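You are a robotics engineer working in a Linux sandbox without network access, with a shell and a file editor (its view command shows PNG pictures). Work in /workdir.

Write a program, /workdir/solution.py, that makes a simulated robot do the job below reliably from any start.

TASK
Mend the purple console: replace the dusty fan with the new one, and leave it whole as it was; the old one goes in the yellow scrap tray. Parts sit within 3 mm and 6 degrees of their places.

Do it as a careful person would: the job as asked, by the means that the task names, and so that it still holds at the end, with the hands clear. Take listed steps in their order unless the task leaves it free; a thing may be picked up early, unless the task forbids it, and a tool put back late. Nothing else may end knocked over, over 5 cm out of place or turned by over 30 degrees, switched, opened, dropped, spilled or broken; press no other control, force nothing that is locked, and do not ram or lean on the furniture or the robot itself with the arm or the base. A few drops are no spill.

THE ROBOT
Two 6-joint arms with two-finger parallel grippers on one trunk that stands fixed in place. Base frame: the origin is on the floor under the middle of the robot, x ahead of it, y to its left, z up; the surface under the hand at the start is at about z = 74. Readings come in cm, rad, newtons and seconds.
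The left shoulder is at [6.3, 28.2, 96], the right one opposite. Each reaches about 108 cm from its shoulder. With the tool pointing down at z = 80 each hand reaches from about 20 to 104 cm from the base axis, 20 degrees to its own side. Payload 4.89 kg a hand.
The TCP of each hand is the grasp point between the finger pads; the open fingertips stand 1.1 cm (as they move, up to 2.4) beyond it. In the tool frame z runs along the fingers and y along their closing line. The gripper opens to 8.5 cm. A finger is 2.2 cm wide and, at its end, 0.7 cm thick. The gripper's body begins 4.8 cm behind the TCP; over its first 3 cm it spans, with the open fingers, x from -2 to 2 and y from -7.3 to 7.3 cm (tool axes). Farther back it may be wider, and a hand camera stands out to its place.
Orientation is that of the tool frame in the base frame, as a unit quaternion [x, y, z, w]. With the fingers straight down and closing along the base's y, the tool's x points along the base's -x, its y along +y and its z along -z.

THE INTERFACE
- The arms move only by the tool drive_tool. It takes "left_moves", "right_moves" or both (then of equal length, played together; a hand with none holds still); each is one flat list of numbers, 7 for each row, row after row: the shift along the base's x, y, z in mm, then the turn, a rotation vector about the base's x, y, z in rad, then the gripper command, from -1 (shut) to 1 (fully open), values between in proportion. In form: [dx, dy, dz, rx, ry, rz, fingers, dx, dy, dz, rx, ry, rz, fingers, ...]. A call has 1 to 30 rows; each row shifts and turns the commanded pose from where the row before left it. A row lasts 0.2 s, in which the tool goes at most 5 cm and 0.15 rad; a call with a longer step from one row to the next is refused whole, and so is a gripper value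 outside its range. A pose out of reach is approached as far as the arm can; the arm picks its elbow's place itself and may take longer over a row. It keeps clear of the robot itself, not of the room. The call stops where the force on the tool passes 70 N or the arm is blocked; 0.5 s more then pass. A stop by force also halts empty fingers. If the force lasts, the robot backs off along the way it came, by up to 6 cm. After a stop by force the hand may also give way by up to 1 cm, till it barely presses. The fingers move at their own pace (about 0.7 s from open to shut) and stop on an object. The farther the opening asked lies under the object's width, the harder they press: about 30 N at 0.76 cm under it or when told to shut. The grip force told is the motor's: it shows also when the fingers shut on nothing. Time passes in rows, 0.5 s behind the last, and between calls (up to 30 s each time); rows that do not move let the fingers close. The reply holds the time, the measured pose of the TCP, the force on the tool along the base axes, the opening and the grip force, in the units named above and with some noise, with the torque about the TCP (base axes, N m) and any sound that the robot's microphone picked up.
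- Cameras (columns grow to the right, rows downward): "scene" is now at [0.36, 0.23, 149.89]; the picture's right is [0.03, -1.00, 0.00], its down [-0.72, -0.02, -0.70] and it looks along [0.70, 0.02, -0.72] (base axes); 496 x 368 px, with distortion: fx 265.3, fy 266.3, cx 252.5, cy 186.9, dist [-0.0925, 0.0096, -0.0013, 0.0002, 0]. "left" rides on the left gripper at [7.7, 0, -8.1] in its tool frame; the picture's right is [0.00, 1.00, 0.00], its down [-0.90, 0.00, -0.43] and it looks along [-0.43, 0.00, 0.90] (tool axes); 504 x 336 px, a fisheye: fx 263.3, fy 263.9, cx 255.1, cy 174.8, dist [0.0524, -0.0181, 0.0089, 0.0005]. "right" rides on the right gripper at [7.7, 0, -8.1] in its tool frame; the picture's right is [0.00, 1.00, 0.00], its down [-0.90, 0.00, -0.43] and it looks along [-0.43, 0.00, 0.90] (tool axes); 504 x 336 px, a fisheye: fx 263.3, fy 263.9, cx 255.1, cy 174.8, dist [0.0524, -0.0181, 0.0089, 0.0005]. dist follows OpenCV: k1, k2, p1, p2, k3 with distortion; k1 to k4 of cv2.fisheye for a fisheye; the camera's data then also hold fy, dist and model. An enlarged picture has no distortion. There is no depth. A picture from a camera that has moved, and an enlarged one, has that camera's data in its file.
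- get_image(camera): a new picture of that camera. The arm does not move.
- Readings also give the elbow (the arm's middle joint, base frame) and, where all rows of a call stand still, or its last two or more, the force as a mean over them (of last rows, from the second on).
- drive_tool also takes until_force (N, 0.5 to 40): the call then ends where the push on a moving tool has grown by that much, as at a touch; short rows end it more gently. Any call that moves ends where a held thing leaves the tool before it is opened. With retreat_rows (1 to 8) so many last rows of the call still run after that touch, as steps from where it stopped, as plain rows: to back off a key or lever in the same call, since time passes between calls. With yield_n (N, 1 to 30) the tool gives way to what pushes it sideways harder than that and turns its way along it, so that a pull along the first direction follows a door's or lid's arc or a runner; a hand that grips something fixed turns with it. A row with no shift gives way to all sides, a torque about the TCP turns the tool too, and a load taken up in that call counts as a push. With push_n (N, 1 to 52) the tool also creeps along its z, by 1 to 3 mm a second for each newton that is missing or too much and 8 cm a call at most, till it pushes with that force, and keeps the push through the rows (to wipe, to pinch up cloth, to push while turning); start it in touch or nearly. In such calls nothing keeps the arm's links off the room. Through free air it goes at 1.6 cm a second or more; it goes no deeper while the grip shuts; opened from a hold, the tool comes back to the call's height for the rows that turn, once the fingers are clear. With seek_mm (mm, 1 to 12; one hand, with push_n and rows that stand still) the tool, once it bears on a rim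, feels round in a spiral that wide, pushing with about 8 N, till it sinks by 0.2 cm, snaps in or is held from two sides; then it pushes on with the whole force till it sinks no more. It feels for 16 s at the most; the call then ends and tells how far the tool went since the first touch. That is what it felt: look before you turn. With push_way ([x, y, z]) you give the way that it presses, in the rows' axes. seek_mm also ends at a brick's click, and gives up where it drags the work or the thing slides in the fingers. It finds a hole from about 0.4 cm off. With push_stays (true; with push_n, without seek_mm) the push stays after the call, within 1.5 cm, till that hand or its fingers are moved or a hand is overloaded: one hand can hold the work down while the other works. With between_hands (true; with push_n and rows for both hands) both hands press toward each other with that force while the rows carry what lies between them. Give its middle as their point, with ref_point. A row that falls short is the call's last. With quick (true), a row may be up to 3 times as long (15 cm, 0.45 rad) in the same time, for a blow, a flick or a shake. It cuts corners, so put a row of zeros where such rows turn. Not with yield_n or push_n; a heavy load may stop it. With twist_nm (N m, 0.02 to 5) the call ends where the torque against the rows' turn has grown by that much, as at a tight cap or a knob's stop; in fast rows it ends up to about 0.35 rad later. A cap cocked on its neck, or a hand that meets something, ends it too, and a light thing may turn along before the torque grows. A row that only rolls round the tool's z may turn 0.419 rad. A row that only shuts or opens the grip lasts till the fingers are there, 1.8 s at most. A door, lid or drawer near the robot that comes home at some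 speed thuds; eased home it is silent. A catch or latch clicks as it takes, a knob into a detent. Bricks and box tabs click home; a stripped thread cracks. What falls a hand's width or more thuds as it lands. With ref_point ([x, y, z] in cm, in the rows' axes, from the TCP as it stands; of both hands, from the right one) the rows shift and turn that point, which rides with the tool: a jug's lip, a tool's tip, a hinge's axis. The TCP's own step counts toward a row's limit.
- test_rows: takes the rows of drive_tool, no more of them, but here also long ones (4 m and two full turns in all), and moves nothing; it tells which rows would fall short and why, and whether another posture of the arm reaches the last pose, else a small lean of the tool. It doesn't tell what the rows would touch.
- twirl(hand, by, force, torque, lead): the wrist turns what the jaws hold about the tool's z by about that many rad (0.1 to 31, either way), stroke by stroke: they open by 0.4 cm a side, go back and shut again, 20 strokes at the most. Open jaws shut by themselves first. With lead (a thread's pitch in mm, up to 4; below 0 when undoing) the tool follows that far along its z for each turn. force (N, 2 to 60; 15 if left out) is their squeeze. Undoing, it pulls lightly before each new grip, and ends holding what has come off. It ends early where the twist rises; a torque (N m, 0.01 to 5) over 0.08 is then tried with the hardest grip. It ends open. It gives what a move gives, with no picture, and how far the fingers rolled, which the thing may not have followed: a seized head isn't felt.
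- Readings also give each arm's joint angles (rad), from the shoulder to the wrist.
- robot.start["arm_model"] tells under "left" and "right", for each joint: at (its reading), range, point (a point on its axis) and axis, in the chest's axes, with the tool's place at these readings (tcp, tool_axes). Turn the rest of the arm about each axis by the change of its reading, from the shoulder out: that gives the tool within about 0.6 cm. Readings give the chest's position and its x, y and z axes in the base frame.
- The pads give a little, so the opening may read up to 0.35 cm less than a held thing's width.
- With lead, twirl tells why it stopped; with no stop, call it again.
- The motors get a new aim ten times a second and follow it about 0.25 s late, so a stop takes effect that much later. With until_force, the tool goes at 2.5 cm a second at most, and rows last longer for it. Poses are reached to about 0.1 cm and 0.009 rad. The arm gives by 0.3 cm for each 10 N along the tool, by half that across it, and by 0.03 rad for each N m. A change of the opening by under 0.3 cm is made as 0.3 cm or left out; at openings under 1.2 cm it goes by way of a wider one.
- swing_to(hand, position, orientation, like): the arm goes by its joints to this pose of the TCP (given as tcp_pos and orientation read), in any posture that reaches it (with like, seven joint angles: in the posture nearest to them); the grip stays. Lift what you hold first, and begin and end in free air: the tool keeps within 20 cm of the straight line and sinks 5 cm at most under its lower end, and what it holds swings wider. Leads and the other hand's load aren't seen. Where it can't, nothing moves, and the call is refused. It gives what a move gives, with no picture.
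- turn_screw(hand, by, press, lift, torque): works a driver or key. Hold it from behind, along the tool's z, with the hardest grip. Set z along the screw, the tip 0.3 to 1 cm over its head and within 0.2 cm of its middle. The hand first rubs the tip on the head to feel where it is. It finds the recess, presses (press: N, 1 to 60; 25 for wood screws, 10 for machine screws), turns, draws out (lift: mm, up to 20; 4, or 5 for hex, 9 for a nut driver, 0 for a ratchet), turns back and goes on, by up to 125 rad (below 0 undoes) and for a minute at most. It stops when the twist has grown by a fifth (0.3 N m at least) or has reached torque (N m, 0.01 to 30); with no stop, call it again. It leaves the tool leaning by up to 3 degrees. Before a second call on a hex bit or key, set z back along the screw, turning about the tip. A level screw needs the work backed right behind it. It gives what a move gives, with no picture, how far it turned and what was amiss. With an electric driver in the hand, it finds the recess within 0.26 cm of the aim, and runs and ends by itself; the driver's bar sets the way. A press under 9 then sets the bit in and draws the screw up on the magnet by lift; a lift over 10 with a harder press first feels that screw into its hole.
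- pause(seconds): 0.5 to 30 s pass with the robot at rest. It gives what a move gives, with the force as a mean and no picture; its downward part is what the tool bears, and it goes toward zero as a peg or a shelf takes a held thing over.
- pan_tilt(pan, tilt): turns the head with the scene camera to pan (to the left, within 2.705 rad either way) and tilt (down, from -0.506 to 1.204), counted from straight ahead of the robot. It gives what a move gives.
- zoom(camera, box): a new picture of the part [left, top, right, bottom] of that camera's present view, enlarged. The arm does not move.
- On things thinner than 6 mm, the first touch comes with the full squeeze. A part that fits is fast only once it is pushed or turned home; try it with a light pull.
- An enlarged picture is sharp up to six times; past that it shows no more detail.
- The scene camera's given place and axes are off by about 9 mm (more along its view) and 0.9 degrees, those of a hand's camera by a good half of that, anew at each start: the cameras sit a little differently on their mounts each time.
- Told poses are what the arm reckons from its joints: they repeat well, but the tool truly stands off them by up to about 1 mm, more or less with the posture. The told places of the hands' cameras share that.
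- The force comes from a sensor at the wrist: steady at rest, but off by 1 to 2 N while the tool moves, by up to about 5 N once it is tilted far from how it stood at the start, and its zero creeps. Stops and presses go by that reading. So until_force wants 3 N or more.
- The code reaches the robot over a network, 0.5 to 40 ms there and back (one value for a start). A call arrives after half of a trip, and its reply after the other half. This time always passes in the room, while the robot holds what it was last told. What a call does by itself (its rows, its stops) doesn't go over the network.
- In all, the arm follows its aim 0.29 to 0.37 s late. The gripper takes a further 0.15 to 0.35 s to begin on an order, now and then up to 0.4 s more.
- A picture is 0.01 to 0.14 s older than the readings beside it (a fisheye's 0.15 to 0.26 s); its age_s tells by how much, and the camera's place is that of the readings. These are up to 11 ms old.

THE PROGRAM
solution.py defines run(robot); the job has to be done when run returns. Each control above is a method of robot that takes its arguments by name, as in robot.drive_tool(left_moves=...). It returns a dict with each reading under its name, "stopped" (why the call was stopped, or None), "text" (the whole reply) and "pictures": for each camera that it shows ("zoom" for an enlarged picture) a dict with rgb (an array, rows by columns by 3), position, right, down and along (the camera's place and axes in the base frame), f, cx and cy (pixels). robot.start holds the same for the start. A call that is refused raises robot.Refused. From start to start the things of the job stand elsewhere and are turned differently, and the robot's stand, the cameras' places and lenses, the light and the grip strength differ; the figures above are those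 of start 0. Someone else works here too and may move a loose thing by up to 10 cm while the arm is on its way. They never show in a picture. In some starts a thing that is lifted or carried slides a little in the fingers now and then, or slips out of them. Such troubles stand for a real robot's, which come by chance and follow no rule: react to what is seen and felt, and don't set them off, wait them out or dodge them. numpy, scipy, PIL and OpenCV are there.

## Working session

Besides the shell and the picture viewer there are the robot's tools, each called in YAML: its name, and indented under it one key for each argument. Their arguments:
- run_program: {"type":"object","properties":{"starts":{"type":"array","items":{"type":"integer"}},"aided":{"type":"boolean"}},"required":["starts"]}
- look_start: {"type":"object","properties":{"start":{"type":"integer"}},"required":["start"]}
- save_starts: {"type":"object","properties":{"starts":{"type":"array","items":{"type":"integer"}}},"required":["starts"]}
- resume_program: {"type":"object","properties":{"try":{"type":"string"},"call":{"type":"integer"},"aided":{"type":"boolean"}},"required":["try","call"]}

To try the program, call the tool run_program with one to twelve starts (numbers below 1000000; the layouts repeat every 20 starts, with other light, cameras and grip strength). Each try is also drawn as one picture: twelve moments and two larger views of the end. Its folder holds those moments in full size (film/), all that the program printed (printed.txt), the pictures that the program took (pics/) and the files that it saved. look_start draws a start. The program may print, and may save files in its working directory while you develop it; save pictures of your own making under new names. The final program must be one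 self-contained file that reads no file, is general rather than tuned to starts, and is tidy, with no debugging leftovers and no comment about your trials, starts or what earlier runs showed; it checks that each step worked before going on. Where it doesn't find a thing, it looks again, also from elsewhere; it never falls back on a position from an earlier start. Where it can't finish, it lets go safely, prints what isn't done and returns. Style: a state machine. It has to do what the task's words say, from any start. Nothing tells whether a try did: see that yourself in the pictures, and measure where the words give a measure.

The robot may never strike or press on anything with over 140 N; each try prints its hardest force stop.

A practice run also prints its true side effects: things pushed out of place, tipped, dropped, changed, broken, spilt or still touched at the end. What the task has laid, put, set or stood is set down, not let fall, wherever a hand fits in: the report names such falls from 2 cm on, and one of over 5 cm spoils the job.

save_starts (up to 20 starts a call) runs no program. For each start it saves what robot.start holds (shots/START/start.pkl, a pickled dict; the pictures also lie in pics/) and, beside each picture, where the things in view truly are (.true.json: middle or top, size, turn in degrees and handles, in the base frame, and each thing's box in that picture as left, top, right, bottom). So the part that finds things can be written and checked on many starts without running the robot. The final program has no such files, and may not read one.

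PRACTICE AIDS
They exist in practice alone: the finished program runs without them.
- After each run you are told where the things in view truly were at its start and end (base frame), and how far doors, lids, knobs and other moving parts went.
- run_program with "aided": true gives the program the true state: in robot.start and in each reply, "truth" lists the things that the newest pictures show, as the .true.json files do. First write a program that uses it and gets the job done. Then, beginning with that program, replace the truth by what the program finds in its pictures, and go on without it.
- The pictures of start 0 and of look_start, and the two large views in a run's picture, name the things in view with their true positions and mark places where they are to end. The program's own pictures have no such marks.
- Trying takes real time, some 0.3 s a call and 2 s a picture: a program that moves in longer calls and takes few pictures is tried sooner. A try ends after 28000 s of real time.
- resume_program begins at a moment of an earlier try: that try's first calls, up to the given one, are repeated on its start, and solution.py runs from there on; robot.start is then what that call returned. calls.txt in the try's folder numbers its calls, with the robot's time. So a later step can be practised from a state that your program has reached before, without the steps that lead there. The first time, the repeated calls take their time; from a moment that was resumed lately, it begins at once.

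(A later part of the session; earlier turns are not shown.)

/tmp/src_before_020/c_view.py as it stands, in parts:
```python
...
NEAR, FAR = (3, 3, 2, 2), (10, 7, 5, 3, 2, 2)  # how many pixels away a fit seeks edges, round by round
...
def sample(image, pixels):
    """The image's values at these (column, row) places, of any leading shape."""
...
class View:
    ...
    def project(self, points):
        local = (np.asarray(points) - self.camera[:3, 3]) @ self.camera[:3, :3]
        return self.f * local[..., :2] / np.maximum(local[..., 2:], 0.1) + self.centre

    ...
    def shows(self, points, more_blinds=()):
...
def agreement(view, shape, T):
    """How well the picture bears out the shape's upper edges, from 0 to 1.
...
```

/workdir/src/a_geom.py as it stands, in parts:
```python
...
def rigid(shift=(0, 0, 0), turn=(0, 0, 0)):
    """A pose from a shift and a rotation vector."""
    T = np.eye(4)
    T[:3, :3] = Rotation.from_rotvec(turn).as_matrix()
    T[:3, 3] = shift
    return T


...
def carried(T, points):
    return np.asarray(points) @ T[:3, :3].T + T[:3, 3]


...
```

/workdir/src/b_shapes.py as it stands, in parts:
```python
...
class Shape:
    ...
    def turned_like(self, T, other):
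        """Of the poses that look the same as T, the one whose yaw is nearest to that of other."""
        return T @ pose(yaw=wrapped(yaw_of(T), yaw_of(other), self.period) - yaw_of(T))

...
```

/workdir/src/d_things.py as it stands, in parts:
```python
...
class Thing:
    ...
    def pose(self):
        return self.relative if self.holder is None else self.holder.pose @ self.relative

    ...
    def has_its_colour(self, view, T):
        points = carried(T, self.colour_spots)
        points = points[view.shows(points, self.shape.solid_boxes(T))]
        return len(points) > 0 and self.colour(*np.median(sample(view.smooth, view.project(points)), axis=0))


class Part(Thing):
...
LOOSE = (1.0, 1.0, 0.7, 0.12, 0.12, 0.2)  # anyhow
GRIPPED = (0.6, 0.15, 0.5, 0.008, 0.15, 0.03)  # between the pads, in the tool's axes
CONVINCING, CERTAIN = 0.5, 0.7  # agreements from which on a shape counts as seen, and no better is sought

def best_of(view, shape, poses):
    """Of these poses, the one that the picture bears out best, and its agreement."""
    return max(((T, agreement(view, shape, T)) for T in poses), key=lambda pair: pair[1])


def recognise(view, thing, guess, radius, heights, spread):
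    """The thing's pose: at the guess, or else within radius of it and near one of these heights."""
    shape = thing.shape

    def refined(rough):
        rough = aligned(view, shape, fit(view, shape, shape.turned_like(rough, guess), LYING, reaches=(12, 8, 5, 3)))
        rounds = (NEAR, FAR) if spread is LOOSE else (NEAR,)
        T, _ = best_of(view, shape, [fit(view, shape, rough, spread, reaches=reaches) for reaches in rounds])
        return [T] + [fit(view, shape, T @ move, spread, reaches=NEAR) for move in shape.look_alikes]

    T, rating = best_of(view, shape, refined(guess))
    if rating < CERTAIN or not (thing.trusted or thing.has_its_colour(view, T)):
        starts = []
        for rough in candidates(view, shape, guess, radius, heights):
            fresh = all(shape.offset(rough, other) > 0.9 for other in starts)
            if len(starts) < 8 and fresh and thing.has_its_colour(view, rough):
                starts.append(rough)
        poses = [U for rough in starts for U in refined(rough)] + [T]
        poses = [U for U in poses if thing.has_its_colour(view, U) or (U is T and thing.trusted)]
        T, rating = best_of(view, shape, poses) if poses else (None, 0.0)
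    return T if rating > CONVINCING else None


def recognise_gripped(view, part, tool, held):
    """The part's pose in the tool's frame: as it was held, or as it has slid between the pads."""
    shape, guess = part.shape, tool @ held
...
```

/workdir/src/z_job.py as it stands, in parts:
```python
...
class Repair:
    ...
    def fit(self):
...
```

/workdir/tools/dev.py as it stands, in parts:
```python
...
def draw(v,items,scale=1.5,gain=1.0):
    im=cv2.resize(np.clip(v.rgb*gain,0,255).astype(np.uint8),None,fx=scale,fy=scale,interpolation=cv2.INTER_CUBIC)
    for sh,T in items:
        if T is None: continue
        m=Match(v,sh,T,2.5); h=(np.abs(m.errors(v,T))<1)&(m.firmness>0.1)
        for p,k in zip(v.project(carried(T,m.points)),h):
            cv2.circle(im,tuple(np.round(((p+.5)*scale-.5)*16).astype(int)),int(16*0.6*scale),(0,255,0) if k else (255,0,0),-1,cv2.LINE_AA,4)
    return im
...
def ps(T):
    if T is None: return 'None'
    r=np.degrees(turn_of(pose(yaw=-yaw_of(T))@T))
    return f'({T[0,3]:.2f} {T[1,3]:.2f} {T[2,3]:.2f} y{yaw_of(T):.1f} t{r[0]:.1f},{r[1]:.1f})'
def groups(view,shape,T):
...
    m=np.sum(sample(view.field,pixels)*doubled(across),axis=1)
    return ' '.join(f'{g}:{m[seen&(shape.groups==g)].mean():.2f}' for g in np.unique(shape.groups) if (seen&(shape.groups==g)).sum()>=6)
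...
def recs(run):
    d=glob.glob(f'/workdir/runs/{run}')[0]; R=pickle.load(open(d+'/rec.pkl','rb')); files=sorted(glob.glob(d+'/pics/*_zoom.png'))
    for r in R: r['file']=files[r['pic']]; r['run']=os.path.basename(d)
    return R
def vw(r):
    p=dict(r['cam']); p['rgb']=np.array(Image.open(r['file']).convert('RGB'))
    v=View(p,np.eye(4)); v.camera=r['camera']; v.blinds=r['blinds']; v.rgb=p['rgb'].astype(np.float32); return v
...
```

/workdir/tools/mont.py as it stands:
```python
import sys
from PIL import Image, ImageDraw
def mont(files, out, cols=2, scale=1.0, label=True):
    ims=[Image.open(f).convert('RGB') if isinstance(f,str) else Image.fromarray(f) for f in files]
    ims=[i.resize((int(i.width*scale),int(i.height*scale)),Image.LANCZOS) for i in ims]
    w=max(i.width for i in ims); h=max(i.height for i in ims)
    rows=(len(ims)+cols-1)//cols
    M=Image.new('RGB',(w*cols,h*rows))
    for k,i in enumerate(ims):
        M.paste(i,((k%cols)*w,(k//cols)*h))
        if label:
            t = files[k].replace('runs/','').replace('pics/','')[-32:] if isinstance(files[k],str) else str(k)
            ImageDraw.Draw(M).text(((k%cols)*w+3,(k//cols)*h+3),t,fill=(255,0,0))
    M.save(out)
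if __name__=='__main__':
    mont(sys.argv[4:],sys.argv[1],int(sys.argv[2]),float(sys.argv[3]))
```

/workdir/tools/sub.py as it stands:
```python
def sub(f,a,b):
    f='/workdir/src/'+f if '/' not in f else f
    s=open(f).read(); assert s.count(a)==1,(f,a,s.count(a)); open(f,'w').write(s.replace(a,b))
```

View /workdir/runs/022_start14/film.png

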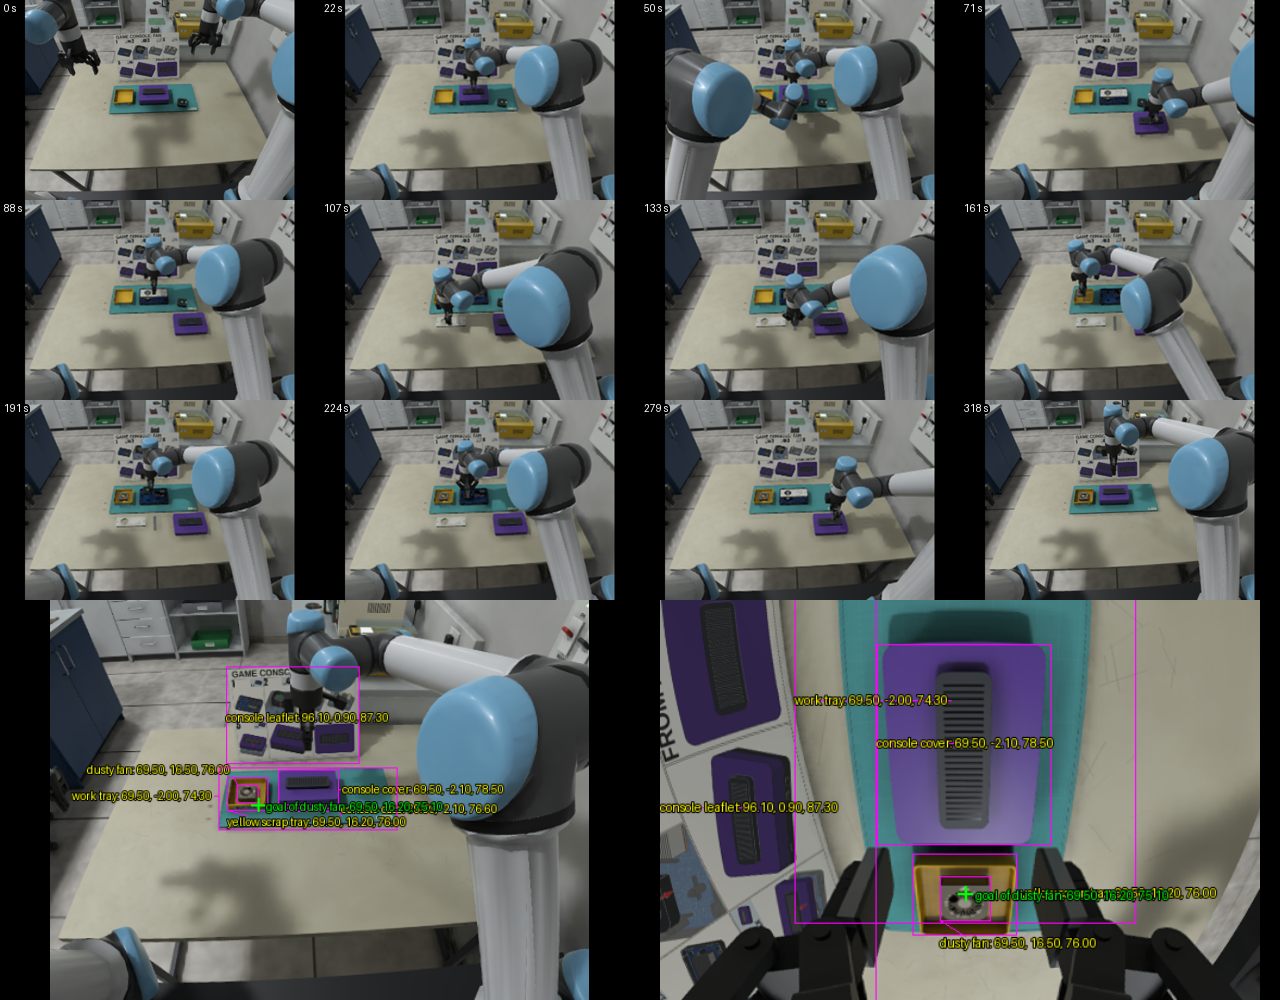

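```bash
cd /workdir && cat tools/replay.py tools/stats.py; sed -n 345,366p src/z_job.py; grep -E "see p[0-9]+ .* t([1-9][0-9]*)$" runs/0{1,2}*/log.txt | awk '{ if ($NF != "t1" && $NF != "t2") print }' | cut -c1-210 | head -60
```

```text
# re-run recognition on recorded pictures:  replay.py run [names...]
import sys; sys.path.insert(0,'/workdir/tools')
from dev import *
def truth(r):
    t=r['truth'].get({'case':'console case','cover':'console cover','scrap tray':'yellow scrap tray'}.get(r['name'],r['name']))
    return '' if not t else f"TRUE {t['centre'][0]} {t['centre'][1]} {t['foot_top_z'][0]} y{wrapped(t['yaw']+90):.0f} t{t['tilt']}"
def redo(r):
    v=vw(r); th=THINGS[r['name']]
    T0,lo,hi=v.blinds[0]; v.blinds[0]=(T0,np.array([-2.1,-8,-20]),np.array([2.1,8,-4.7]))
    if r['kind']=='held':
        H=recognise_gripped(v,th,r['tool'],inverse(r['tool'])@r['guess']); T=None if H is None else r['tool']@H
    else: T=recognise(v,th,r['guess'],r['radius'],r['heights'],r['spread'])
    return v,T
if __name__=='__main__':
    for r in recs(sys.argv[1]):
        if sys.argv[2:] and not any(n in r['name'] or n==f"p{r['pic']}" for n in sys.argv[2:]): continue
        t=time.time(); v,T=redo(r); sh=THINGS[r['name']].shape
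        print(f"p{r['pic']} {r['kind']} {r['name']}",ps(T),'' if T is None else f"a={agreement(v,sh,T):.2f} {groups(v,sh,T)} {v.f/np.linalg.norm(T[:3,3]-v.camera[:3,3]):.0f}px/cm",f'{time.time()-t:.1f}s',truth(r))
def sheet(items,cols=3,scale=1.0,gain=1.0):
    ims=[]
    for run,p,n in items:
        for r in recs(run):
            if r['pic']==p and n in r['name']:
                THINGS[r['name']].trusted=True
                v,T=redo(r); im=draw(v,[(THINGS[r['name']].shape,T if T is not None else r['guess'])],scale,gain)
                cv2.putText(im,f"{run} p{p} {'' if T is not None else 'NONE'}",(10,18),0,0.55,(255,255,0),2); ims.append(im); break
    mont(ims,'/workdir/view/m.png',cols,label=False)
# replay all sightings; error vs truth relative to the run's common offset
import sys; sys.path.insert(0,'/workdir/tools')
from replay import *
from multiprocessing import Pool
TN={'case':'console case','cover':'console cover','scrap tray':'yellow scrap tray'}
def one(run):
    out=[]
    for r in recs(run):
        t=r['truth'].get(TN.get(r['name'],r['name']))
        if not t or r['pic']<7 or (os.environ.get('ONLY') and os.environ['ONLY'] not in r['name'] and r['name']!='air duct'): continue
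        THINGS[r['name']].trusted=r.get('trusted',True)
        v,T=redo(r); sh=THINGS[r['name']].shape
        tr=np.array([*t['centre'][:2],t['foot_top_z'][0]])
        out.append(dict(run=run,pic=r['pic'],kind=r['kind'],name=r['name'],T=T,old=r['T'],tr=tr,tilt=t['tilt'],yaw=t['yaw']+90,a=0 if T is None else agreement(v,sh,T),dist=np.linalg.norm(v.camera[:3,3]-tr),g='' if T is None else groups(v,sh,T)))
    return out
if __name__=='__main__':
    runs=[os.path.basename(d) for p in sys.argv[1:] for d in glob.glob(f'/workdir/runs/{p}*')]
    with Pool(2) as p: A=sum(p.map(one,runs),[])
    pickle.dump(A,open('/tmp/stats.pkl','wb'))
    off={run:np.median([a['T'][:3,3]-a['tr'] for a in A if a['run']==run and a['T'] is not None and a['name'] in('cover','air duct')],axis=0) for run in runs}
    for n in THINGS:
        for k in ('free','held'):
            B=[a for a in A if a['name']==n and a['kind']==k and a['T'] is not None]
            if not B: continue
            E=np.array([a['T'][:3,3]-a['tr']-off[a['run']] for a in B])
            print(n,k,len(B),'med',np.median(E,0).round(2),'p95',np.percentile(np.abs(E),95,axis=0).round(2),'a',np.percentile([a['a'] for a in B],[0,5,50]).round(2))
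    for a in A:
        if a['T'] is None or np.abs(a['T'][:3,3]-a['tr']-off[a['run']]).max()>0.24 or a['a']<0.7: print('  ',a['run'],a['pic'],a['kind'],a['name'],ps(a['T']),a['tr'],f"t{a['tilt']} a={a['a']:.2f}",a['g'])
            if beneath.relative is None:
                beneath.put(self.case.pose @ beneath.seat, self.case)

    def ground(self, part, T):
        """The height at which a part would lie flat here."""
        if self.case.covers(T):
            return self.mat_top + part.seat[2, 3]
        if self.tray.covers(T):
            return self.mat_top + TRAY_FLOOR
        return min((self.mat_top, self.table_top), key=lambda z: abs(z - T[2, 3]))

    def obstacles(self):
        """The boxes of the table and of all that stands on it, but for the step's part."""
        table = (pose(z=self.table_top), np.array([-200, -200, -5]), np.array([200, 200, 0]))
        return [table] + [box for thing in [self.mat] + self.things if thing is not self.part for box in thing.boxes()]

    # ----- Looking -----

    def survey_mat(self):
        """Rough places of the mat and the things on it; tells whether the console was seen."""
        view = self.head.look()
        points, image, seen = view.plan(np.array([70.0, 0.0, self.mat_top]), 60.0, 2)
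runs/021_start14/log.txt:  see p11 cover (53.06 -21.03 74.45 y0.6 t0.4,-3.4) a=0.93 0.92/0.97/0.91/0.94 0.1s TRUE 53.0 -21.0 74.0 y0 t3
runs/021_start14/log.txt:  see p14 cover (52.98 -21.03 74.43 y0.4 t0.4,-3.4) a=0.92 0.91/0.96/0.93/0.94 0.1s TRUE 52.9 -21.0 74.0 y0 t3
runs/021_start14/log.txt:  see p17 cover (52.93 -20.97 74.44 y-0.1 t0.4,-3.4) a=0.92 0.91/0.97/0.89/0.94 0.1s TRUE 52.9 -20.9 74.0 y0 t3
runs/021_start14/log.txt:  see p20 cover (53.01 -21.09 74.44 y0.9 t0.4,-3.4) a=0.93 0.91/0.97/0.92/0.94 0.1s TRUE 52.9 -21.0 74.0 y1 t3
runs/021_start14/log.txt:  see p23 cover (53.09 -21.03 74.43 y0.6 t0.4,-3.4) a=0.92 0.90/0.97/0.91/0.94 0.1s TRUE 53.1 -21.0 74.0 y0 t3
runs/021_start14/log.txt:  see p26 cover (53.05 -21.06 74.43 y1.0 t0.3,-3.4) a=0.92 0.91/0.97/0.92/0.94 0.1s TRUE 53.0 -21.0 74.0 y1 t3
runs/021_start14/log.txt:  see p29 cover (52.94 -21.12 74.43 y0.7 t0.4,-3.4) a=0.92 0.91/0.95/0.92/0.94 0.1s TRUE 52.9 -21.1 74.0 y0 t3
runs/021_start14/log.txt:  see p32 cover (52.99 -21.03 74.43 y0.3 t0.4,-3.4) a=0.92 0.91/0.96/0.90/0.94 0.1s TRUE 52.9 -21.0 74.0 y0 t3
runs/021_start14/log.txt:  see p35 cover (53.05 -21.06 74.44 y0.2 t0.4,-3.4) a=0.93 0.92/0.96/0.91/0.94 0.1s TRUE 52.9 -21.0 74.0 y0 t3
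runs/021_start14/log.txt:  see p38 cover (53.03 -20.97 74.41 y0.4 t0.4,-3.4) a=0.92 0.90/0.97/0.92/0.95 0.1s TRUE 53.0 -20.9 74.0 y0 t3
runs/021_start14/log.txt:  see p41 cover (53.00 -21.07 74.44 y-0.1 t0.4,-3.4) a=0.92 0.91/0.95/0.92/0.94 0.1s TRUE 52.9 -21.0 74.0 y0 t3
runs/021_start14/log.txt:  see p44 cover (53.01 -21.10 74.44 y0.1 t0.4,-3.4) a=0.93 0.92/0.95/0.91/0.94 0.1s TRUE 52.9 -21.0 74.0 y0 t3
runs/021_start14/log.txt:  see p47 cover (53.02 -21.04 74.44 y0.0 t0.4,-3.4) a=0.92 0.90/0.96/0.91/0.94 0.1s TRUE 52.9 -21.0 74.0 y0 t3
runs/021_start14/log.txt:  see p50 cover (53.05 -21.06 74.43 y0.4 t0.4,-3.4) a=0.93 0.92/0.96/0.91/0.95 0.1s TRUE 53.0 -21.0 74.0 y0 t3
runs/021_start14/log.txt:  see p53 cover (52.93 -21.01 74.43 y0.9 t0.4,-3.4) a=0.93 0.92/0.96/0.93/0.94 0.1s TRUE 52.8 -21.0 74.0 y1 t3
runs/021_start14/log.txt:  see p56 cover (52.97 -21.04 74.43 y0.8 t0.3,-3.4) a=0.92 0.91/0.97/0.91/0.94 0.1s TRUE 52.9 -21.0 74.0 y1 t3
runs/021_start14/log.txt:  see p59 cover (52.93 -21.06 74.43 y0.4 t0.4,-3.4) a=0.92 0.91/0.96/0.91/0.94 0.1s TRUE 52.9 -21.0 74.0 y0 t3
runs/021_start14/log.txt:  see p62 cover (52.93 -21.06 74.45 y0.6 t0.3,-3.4) a=0.93 0.92/0.97/0.93/0.94 0.1s TRUE 52.8 -21.0 74.0 y0 t3
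runs/021_start14/log.txt:  see p65 cover (53.02 -20.94 74.44 y0.3 t0.4,-3.4) a=0.92 0.91/0.97/0.91/0.94 0.1s TRUE 53.0 -20.9 74.0 y0 t3
runs/021_start14/log.txt:  see p68 cover (53.06 -21.08 74.44 y0.4 t0.4,-3.4) a=0.92 0.91/0.96/0.92/0.95 0.1s TRUE 53.0 -21.0 74.0 y0 t3
runs/021_start14/log.txt:  see p69 cover (53.01 -21.07 74.44 y1.0 t0.3,-3.4) a=0.93 0.92/0.96/0.96/0.93 0.1s TRUE 52.9 -21.0 74.0 y1 t3
runs/021_start14/log.txt:  see p70 cover (53.00 -21.10 74.45 y1.0 t0.4,-3.4) a=0.92 0.91/0.97/0.91/0.96 0.1s TRUE 52.9 -21.0 74.0 y1 t3
runs/021_start14/log.txt:  see p73 cover (52.89 -21.16 74.44 y1.1 t0.3,-3.4) a=0.94 0.93/0.97/0.93/0.94 0.1s TRUE 52.8 -21.1 74.0 y1 t3
runs/021_start14/log.txt:  see p76 cover (52.97 -21.08 74.44 y1.1 t0.3,-3.4) a=0.93 0.91/0.97/0.92/0.94 0.1s TRUE 52.9 -21.0 74.0 y1 t3
runs/021_start14/log.txt:  see p79 cover (53.07 -21.11 74.45 y0.8 t0.4,-3.4) a=0.91 0.91/0.96/0.88/0.95 0.1s TRUE 53.0 -21.1 74.0 y1 t3
runs/021_start14/log.txt:  see p82 cover (53.01 -21.03 74.43 y0.6 t0.4,-3.4) a=0.92 0.91/0.97/0.94/0.94 0.1s TRUE 53.0 -21.0 74.0 y0 t3
runs/021_start14/log.txt:  see p85 cover (52.97 -21.07 74.46 y0.8 t0.4,-3.4) a=0.92 0.90/0.97/0.92/0.94 0.1s TRUE 52.9 -21.0 74.0 y1 t3
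runs/021_start14/log.txt:  see p88 cover (53.06 -21.02 74.45 y0.4 t0.4,-3.4) a=0.92 0.90/0.97/0.91/0.95 0.1s TRUE 53.0 -21.0 74.0 y0 t3
runs/021_start14/log.txt:  see p91 cover (52.92 -21.01 74.44 y0.6 t0.4,-3.4) a=0.92 0.90/0.97/0.93/0.93 0.1s TRUE 52.9 -21.0 74.0 y0 t3
runs/021_start14/log.txt:  see p94 cover (52.92 -21.04 74.43 y0.7 t0.3,-3.4) a=0.92 0.91/0.97/0.92/0.94 0.1s TRUE 52.8 -21.0 74.0 y1 t3
runs/021_start14/log.txt:  see p97 cover (52.96 -21.04 74.42 y0.6 t0.4,-3.4) a=0.92 0.90/0.97/0.92/0.94 0.1s TRUE 52.9 -21.0 74.0 y0 t3
runs/021_start14/log.txt:  see p100 cover (52.92 -21.16 74.44 y0.8 t0.4,-3.4) a=0.92 0.91/0.96/0.92/0.94 0.1s TRUE 52.8 -21.1 74.0 y1 t3
runs/021_start14/log.txt:  see p103 cover (53.01 -21.07 74.45 y-0.1 t0.4,-3.4) a=0.92 0.91/0.95/0.92/0.94 0.1s TRUE 52.9 -21.0 74.0 y0 t3
runs/021_start14/log.txt:  see p106 cover (52.98 -21.07 74.45 y0.5 t0.4,-3.4) a=0.92 0.91/0.96/0.91/0.94 0.1s TRUE 52.9 -21.0 74.0 y0 t3
runs/021_start14/log.txt:  see p109 cover (52.93 -21.09 74.44 y0.5 t0.3,-3.4) a=0.92 0.91/0.96/0.91/0.95 0.1s TRUE 52.8 -21.0 74.0 y0 t3
runs/021_start14/log.txt:  see p112 cover (53.02 -21.12 74.41 y0.7 t0.4,-3.4) a=0.93 0.92/0.96/0.92/0.94 0.1s TRUE 52.9 -21.0 74.0 y0 t3
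runs/021_start14/log.txt:  see p115 cover (52.96 -21.10 74.42 y0.0 t0.4,-3.4) a=0.92 0.91/0.95/0.93/0.94 0.1s TRUE 52.9 -21.1 74.0 y0 t3
runs/021_start14/log.txt:  see p118 cover (52.97 -21.05 74.43 y0.2 t0.4,-3.4) a=0.93 0.92/0.96/0.95/0.94 0.1s TRUE 52.9 -21.0 74.0 y0 t3
runs/021_start14/log.txt:  see p121 cover (52.94 -20.98 74.43 y0.5 t0.4,-3.4) a=0.92 0.91/0.97/0.93/0.94 0.1s TRUE 52.9 -20.9 74.0 y0 t3
runs/021_start14/log.txt:  see p124 cover (53.06 -21.08 74.45 y0.4 t0.4,-3.4) a=0.93 0.92/0.97/0.93/0.95 0.1s TRUE 53.0 -21.0 74.0 y0 t3
runs/021_start14/log.txt:  see p127 cover (52.89 -21.10 74.42 y0.8 t0.3,-3.4) a=0.93 0.92/0.96/0.93/0.94 0.1s TRUE 52.8 -21.0 74.0 y1 t3
runs/021_start14/log.txt:  see p130 cover (53.15 -21.06 74.45 y0.3 t0.4,-3.4) a=0.92 0.91/0.96/0.93/0.95 0.1s TRUE 53.1 -21.0 74.0 y0 t3
runs/021_start14/log.txt:  see p133 cover (52.99 -21.06 74.43 y0.4 t0.4,-3.4) a=0.93 0.92/0.95/0.92/0.94 0.1s TRUE 52.9 -21.0 74.0 y0 t3
runs/021_start14/log.txt:  see p136 cover (52.99 -21.12 74.43 y1.0 t0.4,-3.4) a=0.92 0.91/0.97/0.91/0.95 0.1s TRUE 52.9 -21.1 74.0 y1 t3
runs/021_start14/log.txt:  see p139 cover (53.01 -21.08 74.43 y0.5 t0.4,-3.4) a=0.92 0.91/0.96/0.93/0.94 0.1s TRUE 53.0 -21.0 74.0 y0 t3
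runs/021_start14/log.txt:  see p142 cover (53.01 -21.13 74.43 y1.0 t0.4,-3.4) a=0.92 0.90/0.96/0.94/0.94 0.2s TRUE 52.9 -21.1 74.0 y1 t3
runs/021_start14/log.txt:  see p145 cover (52.99 -21.05 74.44 y1.0 t0.4,-3.4) a=0.92 0.90/0.97/0.93/0.95 0.1s TRUE 52.9 -21.0 74.0 y1 t3
runs/021_start14/log.txt:  see p148 cover (52.96 -21.04 74.44 y0.7 t0.3,-3.4) a=0.91 0.90/0.97/0.92/0.94 0.1s TRUE 52.9 -21.0 74.0 y1 t3
runs/021_start14/log.txt:  see p151 cover (52.93 -21.01 74.43 y0.4 t0.4,-3.4) a=0.93 0.92/0.97/0.92/0.94 0.1s TRUE 52.9 -21.0 74.0 y0 t3
runs/021_start14/log.txt:  see p154 cover (52.91 -21.07 74.43 y0.6 t0.3,-3.4) a=0.92 0.90/0.96/0.92/0.94 0.1s TRUE 52.8 -21.0 74.0 y0 t3
runs/021_start14/log.txt:  see p157 cover (52.94 -21.13 74.42 y0.4 t0.4,-3.4) a=0.92 0.91/0.96/0.91/0.94 0.1s TRUE 52.9 -21.1 74.0 y0 t3
runs/021_start14/log.txt:  see p160 cover (52.98 -21.13 74.45 y0.7 t0.4,-3.4) a=0.92 0.91/0.95/0.92/0.94 0.1s TRUE 52.9 -21.1 74.0 y0 t3
runs/021_start14/log.txt:  see p163 cover (53.01 -21.09 74.45 y-0.1 t0.4,-3.4) a=0.93 0.92/0.95/0.94/0.94 0.1s TRUE 52.9 -21.0 74.0 y0 t3
runs/021_start14/log.txt:  see p166 cover (53.04 -20.99 74.45 y0.5 t0.4,-3.4) a=0.92 0.91/0.97/0.90/0.94 0.1s TRUE 53.0 -20.9 74.0 y0 t3
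runs/021_start14/log.txt:  see p169 cover (52.98 -21.04 74.41 y0.7 t0.3,-3.4) a=0.92 0.90/0.97/0.94/0.94 0.1s TRUE 52.9 -21.0 74.0 y1 t3
runs/021_start14/log.txt:  see p172 cover (52.98 -21.05 74.44 y0.3 t0.3,-3.4) a=0.93 0.92/0.96/0.93/0.94 0.1s TRUE 52.9 -21.0 74.0 y0 t3
runs/021_start14/log.txt:  see p175 cover (53.08 -21.07 74.46 y0.4 t0.4,-3.4) a=0.92 0.90/0.96/0.93/0.94 0.1s TRUE 53.0 -21.0 74.0 y0 t3
runs/021_start14/log.txt:  see p178 cover (53.01 -21.11 74.43 y0.7 t0.4,-3.4) a=0.92 0.91/0.96/0.93/0.94 0.1s TRUE 53.0 -21.0 74.0 y1 t3
runs/021_start14/log.txt:  see p181 cover (53.03 -21.11 74.43 y0.8 t0.4,-3.4) a=0.92 0.91/0.97/0.93/0.94 0.1s TRUE 53.0 -21.1 74.0 y1 t3
runs/021_start14/log.txt:  see p183 cover (52.79 -20.90 74.41 y-0.0 t0.2,-3.4) a=0.92 0.91/0.94/0.97/0.93 0.1s TRUE 52.7 -20.8 74.0 y0 t3
```

```bash
cd /workdir && grep -E "(see|held) p[0-9]+ .* t([5-9]|[1-9][0-9]+)$" runs/0{1,2}*/log.txt | sed -E 's#runs/##; s#/log.txt:##; s# [0-9.]+(/[-0-9.]+)+##' | awk '!s[$1]++ || c[$1]++<7' | cut -c1-170 | head -40; echo; echo "natural slips:"; for f in runs/019*/log.txt runs/020*/log.txt runs/021*/log.txt; do awk -v f=$(basename $(dirname $f)) '/^[A-Z]+ /{st=$0} /not between the fingers/{w=1; s=st} w&&/  see p/&&!/ case /{print f, "|", s, "|", $0; w=0}' $f; done | sed -E 's# [0-9.]+(/[-0-9.]+)+##' | cut -c1-200
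```

```text
019_start12  held p10 cover (50.81 -15.95 75.20 y0.0 t-4.9,-0.3) slid (-0.07 -0.07 0.05 y-0.1 t-5.1,-0.1) a=0.88 TRUE 51.0 -15.8 74.4 y0 t5
020_start7  held p26 dusty fan (79.48 16.13 78.82 y0.2 t3.8,-4.9) slid (-0.04 0.03 -0.02 y0.0 t-0.3,-0.1) a=0.95 TRUE 79.5 16.2 78.4 y0 t6
021_start14  see p734 air duct (56.41 10.92 74.52 y0.2 t0.1,-9.1) a=0.91 0.1s TRUE 56.4 11.0 74.0 y0 t9
021_start14  held p735 air duct (56.23 10.90 75.49 y0.7 t-0.0,-8.0) slid (-0.16 -0.01 0.04 y0.5 t-0.0,1.2) a=0.87 TRUE 56.3 11.0 75.0 y1 t7
021_start14  see p737 air duct (56.31 10.91 74.53 y0.0 t0.1,-8.9) a=0.90 0.2s TRUE 56.3 11.0 74.0 y0 t9
021_start14  held p738 air duct (56.24 10.89 75.45 y0.1 t0.0,-8.0) slid (-0.03 -0.02 0.04 y-0.0 t-0.0,0.9) a=0.88 TRUE 56.2 11.0 75.0 y0 t7
021_start14  see p740 air duct (56.28 10.94 74.52 y0.2 t0.1,-8.9) a=0.91 0.1s TRUE 56.3 11.0 74.0 y0 t9
021_start14  held p741 air duct (56.23 10.91 75.51 y0.3 t-0.0,-8.2) slid (-0.02 -0.02 -0.01 y0.1 t0.0,0.7) a=0.89 TRUE 56.2 11.0 75.0 y0 t8
021_start14  see p743 air duct (56.32 10.91 74.52 y0.2 t0.1,-9.0) a=0.91 0.1s TRUE 56.3 11.0 74.0 y0 t9
021_start14  held p744 air duct (56.28 10.89 75.53 y0.2 t0.0,-8.6) slid (-0.01 -0.01 0.01 y0.0 t-0.0,0.4) a=0.89 TRUE 56.3 11.0 75.0 y0 t8
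021_start18  see p52 cover (59.72 -1.61 76.04 y-1.9 t3.2,3.0) a=0.56 2.2s TRUE 60.1 -1.7 74.0 y-1 t18
021_start18  see p53 cover None  2.6s TRUE 60.1 -1.7 74.0 y-1 t18
021_start18  see p54 cover (60.15 -1.81 76.21 y-0.7 t-0.4,-7.5) a=0.63 2.6s TRUE 60.1 -1.7 74.0 y-1 t18
021_start18  see p55 cover (60.65 -1.77 76.00 y-0.8 t0.2,-18.3) a=0.92 0.2s TRUE 60.1 -1.7 74.0 y-1 t18
021_start18  held p56 cover (60.63 -1.77 76.94 y-0.8 t0.1,-18.2) slid (-0.02 -0.03 -0.01 y-0.0 t-0.1,0.3) a=0.86 TRUE 60.1 -1.7 74.9 y-1 t18
021_start9  see p15 air duct None  2.4s TRUE 61.4 -1.7 74.7 y0 t26
021_start9  see p16 air duct (61.53 -1.63 76.04 y-0.1 t0.1,-25.5) a=0.88 3.5s TRUE 61.4 -1.7 74.7 y0 t26
021_start9  see p17 air duct (61.57 -1.64 76.01 y-0.1 t0.0,-26.2) a=0.93 0.1s TRUE 61.4 -1.7 74.7 y0 t26
021_start9  see p18 air duct (61.57 -1.66 76.02 y-0.1 t0.1,-26.1) a=0.92 0.2s TRUE 61.4 -1.7 74.7 y0 t26
021_start9  held p19 air duct (61.66 -1.68 76.87 y-0.1 t0.1,-25.9) slid (0.05 -0.07 -0.16 y0.0 t-0.2,0.2) a=0.92 TRUE 61.5 -1.7 75.5 y0 t26
022_start27  held p27 dusty fan (79.72 16.16 78.75 y-0.3 t3.6,-4.8) slid (0.01 -0.02 -0.00 y-0.1 t-0.3,0.1) a=0.95 TRUE 79.7 16.2 78.3 y0 t6

natural slips:
019_start5 | PARK air duct step 6 #251 t=360.5 |   see p64 air duct None  2.4s TRUE 46.7 3.3 74.0 y-1 t0
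019_start5 | LIFT air duct step 6 #292 t=427.8 |   see p75 air duct (64.51 3.00 77.87 y-0.1 t0.2,-0.2) a=0.89 2.3s TRUE 64.5 2.9 77.9 y0 t0
019_start6 | FIT new fan step 4 #133 t=177.2 |   see p34 new fan (63.22 -11.02 74.90 y137.3 t0.2,-0.2) a=0.90 1.5s TRUE 63.1 -11.0 74.7 y137 t0
019_start6 | FIT cover step 7 #251 t=340.2 |   see p65 cover None  1.9s TRUE 48.3 -12.6 74.0 y0 t0
019_start9 | PARK air duct step 6 #373 t=519.7 |   see p95 air duct (53.13 5.87 74.07 y-0.1 t-0.2,-0.2) a=0.87 2.5s TRUE 53.2 5.8 74.0 y0 t0
021_start14 | LIFT cover step 0 #379 t=424.0 |   see p69 cover (53.01 -21.07 74.44 y1.0 t0.3,-3.4) a=0.93 0.1s TRUE 52.9 -21.0 74.0 y1 t3
021_start14 | PARK cover step 0 #1025 t=1120.8 |   see p183 cover (52.79 -20.90 74.41 y-0.0 t0.2,-3.4) a=0.92 0.1s TRUE 52.7 -20.8 74.0 y0 t3
021_start14 | LIFT cover step 0 #1551 t=1687.0 |   see p278 cover (52.97 -20.99 74.43 y1.1 t0.3,-3.4) a=0.93 0.1s TRUE 52.9 -21.0 74.0 y1 t3
021_start14 | LIFT cover step 0 #1781 t=1937.9 |   see p319 cover (53.23 -21.22 74.42 y2.4 t0.3,-3.4) a=0.92 0.1s TRUE 53.1 -21.2 74.0 y2 t3
021_start14 | LIFT cover step 0 #2328 t=2526.4 |   see p417 cover (53.33 -21.01 74.41 y2.1 t0.3,-3.5) a=0.91 0.1s TRUE 53.3 -21.0 74.0 y2 t3
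021_start14 | LIFT cover step 0 #2391 t=2597.2 |   see p428 cover (53.27 -21.20 74.43 y1.7 t0.2,-3.4) a=0.92 0.1s TRUE 53.2 -21.1 74.0 y2 t3
021_start14 | PARK air duct step 1 #4243 t=4600.0 |   see p767 air duct (54.66 11.03 74.07 y0.1 t0.1,-0.1) a=0.92 2.7s TRUE 54.7 11.1 74.0 y0 t0
021_start16 | FIT new fan step 4 #142 t=189.2 |   see p31 new fan (66.84 -16.26 74.78 y93.7 t-0.1,0.1) a=0.92 1.8s TRUE 66.8 -16.2 74.7 y94 t0
021_start16 | FIT new fan step 4 #161 t=217.6 |   see p34 new fan (66.89 -15.15 74.75 y87.8 t-0.3,0.1) a=0.95 1.9s TRUE 66.9 -15.1 74.7 y88 t0
021_start16 | LIFT cover step 7 #258 t=344.4 |   see p57 cover (49.78 -21.06 74.00 y0.2 t0.2,0.0) a=0.94 0.1s TRUE 49.8 -21.0 74.0 y0 t0
021_start18 | PARK air duct step 1 #63 t=84.0 |   see p15 air duct (50.96 8.84 74.01 y0.0 t0.1,-0.1) a=0.92 2.3s TRUE 51.0 8.9 74.0 y0 t0
021_start18 | FIT cover step 7 #222 t=288.0 |   see p52 cover (59.72 -1.61 76.04 y-1.9 t3.2,3.0) a=0.56 2.2s TRUE 60.1 -1.7 74.0 y-1 t18
021_start8 | FIT cover step 7 #229 t=302.4 |   see p52 cover None  2.1s TRUE 42.7 -26.4 74.0 y0 t0
021_start9 | PARK air duct step 1 #65 t=88.7 |   see p15 air duct None  2.4s TRUE 61.4 -1.7 74.7 y0 t26
```

```bash
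cd /workdir && cat tools/dev.py | head -90
```

```text
import sys,pickle,glob,json,os,time
import numpy as np, cv2
np.set_printoptions(suppress=True,precision=3,linewidth=200)
sys.path.insert(0,'/workdir/tools')
from mont import mont
for f in sorted(glob.glob('/workdir/src/[a-z]_*.py')): exec(compile(open(f).read(),f,'exec'))
def fingers0(tool,gap):
    tip=np.interp(gap,[0,4,6,8.5],[2.42,2.26,1.9,1.1]); h=gap/2
    b=[(tool,np.array([-3,-8,-20]),np.array([3,8,-4.6]))]
    for s in (1,-1):
        lo,hi=sorted((s*(h-0.05),s*(h+1.5)));b.append((tool,np.array([-1.25,lo,tip-4]),np.array([1.25,hi,tip+.1])))
        lo,hi=sorted((s*(h-0.05),s*8));b.append((tool,np.array([-2,lo,-6]),np.array([2,hi,tip-3.4])))
    return b
def load0(f,mount=np.eye(4),gap=8.5):
    d=pickle.load(open(f,'rb')); T=np.eye(4); T[:3,:3]=Rotation.from_quat(d['quat']).as_matrix(); T[:3,3]=d['pos']
    v=View(d['pic'],mount); v.blinds=fingers0(T,gap); v.tool=T; v.truth={t['name']:t for t in d['truth'] or []}; v.rgb=np.asarray(d['pic']['rgb'],np.float32)
    return v
def draw(v,items,scale=1.5,gain=1.0):
    im=cv2.resize(np.clip(v.rgb*gain,0,255).astype(np.uint8),None,fx=scale,fy=scale,interpolation=cv2.INTER_CUBIC)
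    for sh,T in items:
        if T is None: continue
        m=Match(v,sh,T,2.5); h=(np.abs(m.errors(v,T))<1)&(m.firmness>0.1)
        for p,k in zip(v.project(carried(T,m.points)),h):
            cv2.circle(im,tuple(np.round(((p+.5)*scale-.5)*16).astype(int)),int(16*0.6*scale),(0,255,0) if k else (255,0,0),-1,cv2.LINE_AA,4)
    return im
def ortho(v,T,z,hx,hy,res=60):
    xs=np.arange(-hx,hx,1/res); ys=np.arange(-hy,hy,1/res)
    X,Y=np.meshgrid(xs,ys,indexing='ij')
    P=carried(T,np.stack([X,Y,np.full_like(X,z)],-1))
    return sample(v.rgb,v.project(P))
def grid(im,hx,hy,res=60,gain=1):
    im=np.clip(im*gain,0,255).astype(np.uint8).copy()
    for x in range(-int(hx),int(hx)+1):
        for y in range(-int(hy),int(hy)+1):
            cv2.drawMarker(im,(int(round((y+hy)*res)),int(round((x+hx)*res))),(255,0,0) if x and y else (255,255,0),cv2.MARKER_CROSS,7,1)
    return im
def ps(T):
    if T is None: return 'None'
    r=np.degrees(turn_of(pose(yaw=-yaw_of(T))@T))
    return f'({T[0,3]:.2f} {T[1,3]:.2f} {T[2,3]:.2f} y{yaw_of(T):.1f} t{r[0]:.1f},{r[1]:.1f})'
def groups(view,shape,T):
    points,pixels,_,across=view.edges(shape,T); seen=view.shows(points,shape.solid_boxes(T))&(shape.to_twin<=0)
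    m=np.sum(sample(view.field,pixels)*doubled(across),axis=1)
    return ' '.join(f'{g}:{m[seen&(shape.groups==g)].mean():.2f}' for g in np.unique(shape.groups) if (seen&(shape.groups==g)).sum()>=6)
from PIL import Image
def recs(run):
    d=glob.glob(f'/workdir/runs/{run}')[0]; R=pickle.load(open(d+'/rec.pkl','rb')); files=sorted(glob.glob(d+'/pics/*_zoom.png'))
    for r in R: r['file']=files[r['pic']]; r['run']=os.path.basename(d)
    return R
def vw(r):
    p=dict(r['cam']); p['rgb']=np.array(Image.open(r['file']).convert('RGB'))
    v=View(p,np.eye(4)); v.camera=r['camera']; v.blinds=r['blinds']; v.rgb=p['rgb'].astype(np.float32); return v
THINGS={t.name:t for t in (make_case(),make_tray(),make_cover(),make_duct(),make_bracket(),make_fan('dusty fan',OLD_FAN,pale),make_fan('new fan',NEW_FAN,green))}
def show(run,pics,cols=3,scale=1.25,gain=1.0,out='/workdir/view/m.png'):
    R=recs(run); ims=[]
    for p in pics:
        rr=[r for r in R if r['pic']==p]; im=None
        for r in rr:
            v=vw(r)
            if im is None: im=cv2.resize(np.clip(v.rgb*gain,0,255).astype(np.uint8),None,fx=scale,fy=scale,interpolation=cv2.INTER_CUBIC)
            T=r['T'] if r['T'] is not None else r['guess']; sh=THINGS[r['name']].shape
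            m=Match(v,sh,T,2.5); h=(np.abs(m.errors(v,T))<1)&(m.firmness>0.1)
            for q,k in zip(v.project(carried(T,m.points)),h):
                cv2.circle(im,tuple(np.round(((q+.5)*scale-.5)*16).astype(int)),int(16*0.6*scale),((0,255,0) if k else (255,0,0)) if r['T'] is not None else (255,255,0),-1,cv2.LINE_AA,4)
        cv2.putText(im,f'p{p}',(30,20),0,0.6,(255,255,0),2); ims.append(im)
    mont(ims,out,cols,label=False)
def geomfit(R, mk, p0, psp, reach=(5,3,2.5,2), zsp=0.5):
    p=np.array(p0,float); vs=[vw(r) for r in R]; Ts=[r['T'] for r in R]
    for v in vs:
        T,lo,hi=v.blinds[0]; v.blinds[0]=(T,np.array([-2.1,-8,-20]),np.array([2.1,8,-4.7]))
    sps=[np.array([1,1,zsp,0.02,0.02,0.1]) if r['kind']=='held' else np.array([1,1,zsp,0.003,0.003,0.1]) for r in R]
    for rc in reach:
        sh=mk(p); ms=[Match(v,sh,T,rc) for v,T in zip(vs,Ts)]
        idx=[np.array([np.flatnonzero((sh.points==q).all(1))[0] for q in m.points]) for m in ms]
        def res(x):
            s=mk(p+x[:len(p)]); out=[(p+x[:len(p)]-p0)/psp]
            for k,(v,m,T,i) in enumerate(zip(vs,ms,Ts,idx)):
                q=x[len(p)+6*k:len(p)+6*k+6]; m.points=s.points[i]
                out+= [q/sps[k], m.errors(v,T@rigid(q[:3],q[3:]))*np.sqrt(m.firmness)/0.5]
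            return np.concatenate(out)
        n=len(p)+6*len(R); r0=res(np.zeros(n)); J=np.array([(res(1e-5*e)-r0)/1e-5 for e in np.eye(n)]).T; d=np.zeros(n)
        for _ in range(8):
            e=r0+J@d; w=1/(1+(e/rc)**2)**2; w[:len(p)]=1
            d=-np.linalg.solve(J.T@(w[:,None]*J),J.T@(w*r0))
        p=p+d[:len(p)]; Ts=[T@rigid(d[len(p)+6*k:][:3],d[len(p)+6*k+3:][:3]) for k,T in enumerate(Ts)]
    return p,Ts,np.sqrt(np.sum(w*e**2)/np.sum(w))*0.5
```

```bash
cd /workdir && cat > /tmp/x.py <<'EOF'
import sys; sys.path.insert(0,'/workdir/tools')
from sub import sub
sub('src/d_things.py','''        T, rating = best_of(view, shape, poses) if poses else (None, 0.0)
    return T if rating > CONVINCING else None
''','''        T, rating = best_of(view, shape, poses) if poses else (None, 0.0)
        if rating < CERTAIN and spread is LOOSE and poses:
            tipped = [U for rough in [T] + starts[:3] for U in leaning(shape.turned_like(rough, guess))]
            T, rating = best_of(view, shape, [T] + [U for U in tipped if thing.has_its_colour(view, U)])
    return T if rating > CONVINCING else None
''')
sub('src/d_things.py','''    T, rating = best_of(view, shape, refined(guess))
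''','''    def leaning(rough):
        face = rough @ pose(z=shape.face)
        poses = [fit(view, shape, face @ rigid(turn=turn) @ pose(z=-shape.face), LOOSE, reaches=(16, 12) + FAR)
                 for turn in LEANS]
        T, _ = best_of(view, shape, poses)
        return [fit(view, shape, T @ move, LOOSE) for move in (np.eye(4), *shape.look_alikes)]

    T, rating = best_of(view, shape, refined(guess))
''')
sub('src/d_things.py','''CONVINCING, CERTAIN =''','''LEANS = [(0.33, 0, 0), (-0.33, 0, 0), (0, 0.33, 0), (0, -0.33, 0)]  # of a part that lies on an edge
CONVINCING, CERTAIN =''')
EOF
python3 /tmp/x.py; python3 tools/replay.py 021_start18 p52 p53 p54 p55 | grep -v case | cut -c1-200; python3 tools/replay.py 021_start9 p15 p16 | grep -v case| cut -c1-200;  python3 tools/replay.py 021_start8 p52 p53 | cut -c1-200; python3 tools/replay.py 019_start5 p64 p65| cut -c1-200;python3 tools/replay.py 019_start6 p65 p66| cut -c1-200
```

```text
p52 free cover None  2.1s TRUE 60.1 -1.7 74.0 y-1 t18
p53 free cover None  2.2s TRUE 60.1 -1.7 74.0 y-1 t18
p54 free cover (59.97 -1.80 76.52 y-0.7 t0.1,-2.9) a=0.54 0:0.48 1:0.53 4:0.53 5:0.69 16px/cm 2.2s TRUE 60.1 -1.7 74.0 y-1 t18
p55 free cover None  2.1s TRUE 60.1 -1.7 74.0 y-1 t18
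p15 free air duct None  1.9s TRUE 61.4 -1.7 74.7 y0 t26
p16 free air duct (61.50 -1.61 75.91 y-0.1 t0.8,-18.1) a=0.86 0:0.98 1:0.99 4:0.99 8:0.79 12:0.88 14px/cm 3.2s TRUE 61.4 -1.7 74.7 y0 t26
p52 free cover None  1.6s TRUE 42.7 -26.4 74.0 y0 t0
p53 free cover (42.85 -26.32 73.94 y0.3 t-0.1,0.2) a=0.93 0:0.96 1:0.97 4:0.89 5:0.94 14px/cm 2.9s TRUE 42.7 -26.4 74.0 y0 t0
p64 free air duct (46.71 3.38 73.97 y-0.5 t-0.0,-0.0) a=0.87 0:0.94 1:0.96 4:0.98 8:0.82 12:0.88 22px/cm 1.8s TRUE 46.7 3.3 74.0 y-1 t0
p65 free air duct (46.72 3.38 73.97 y-0.4 t0.1,-0.2) a=0.89 0:0.97 1:0.97 4:0.98 8:0.86 12:0.85 14px/cm 3.2s TRUE 46.7 3.3 74.0 y-1 t0
p65 free cover None  1.6s TRUE 48.3 -12.6 74.0 y0 t0
p66 free cover (48.51 -12.62 74.07 y0.3 t-0.1,-0.2) a=0.92 0:0.95 1:0.96 4:0.90 5:0.92 14px/cm 2.4s TRUE 48.3 -12.6 74.0 y0 t0
```

```bash
cd /workdir && python3 - <<'EOF'
import sys; sys.path.insert(0,'tools')
from replay import *
ims=[]
for run,ps_,n in (('021_start18',(52,53,54,55),'cover'),('021_start9',(15,16),'duct')):
    R=[r for r in recs(run) if n in r['name']]
    good=[r for r in R if r['pic']==(55 if n=='cover' else 17)][0]['T']
    for r in R:
        if r['pic'] in ps_:
            v=vw(r); th=THINGS[r['name']]
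            pts=carried(good,th.colour_spots); pts=pts[v.shows(pts)]
            print(run,r['pic'],'a(true)=%.2f'%agreement(v,th.shape,good),groups(v,th.shape,good),np.median(sample(v.smooth,v.project(pts)),axis=0),ps(r['guess']),r['radius'])
            ims.append(draw(v,[(th.shape,good)],0.85))
mont(ims,'view/m.png',3,label=False)
EOF
```

```text
021_start18 52 a(true)=0.87 0:0.93 1:0.90 4:0.73 5:0.93 [ 86.438  56.624 130.25 ] (64.09 -2.05 76.53 y-0.5 t0.0,0.0) 5.0
021_start18 53 a(true)=0.86 0:0.94 1:0.97 4:0.71 5:0.89 [ 87.335  57.645 126.654] (59.72 -1.61 76.04 y-1.9 t3.2,3.0) 5.0
021_start18 54 a(true)=0.92 0:0.94 1:0.98 4:0.89 5:0.95 [ 91.861  61.04  136.434] (59.72 -1.61 76.04 y-1.9 t3.2,3.0) 5.0
021_start18 55 a(true)=0.92 0:0.94 1:0.97 4:0.87 5:0.95 [ 87.114  58.088 129.424] (60.15 -1.81 76.21 y-0.7 t-0.4,-7.5) 5.0
021_start9 15 a(true)=0.93 0:0.98 1:0.99 4:0.99 8:0.91 12:0.93 [177.175 171.917 163.159] (57.22 -2.04 74.73 y-0.1 t0.0,0.0) 5.0
021_start9 16 a(true)=0.85 0:0.99 1:0.99 4:0.99 8:0.78 12:0.89 [175.401 170.494 161.631] (57.22 -2.04 74.73 y-0.1 t0.0,0.0) 13.0
```

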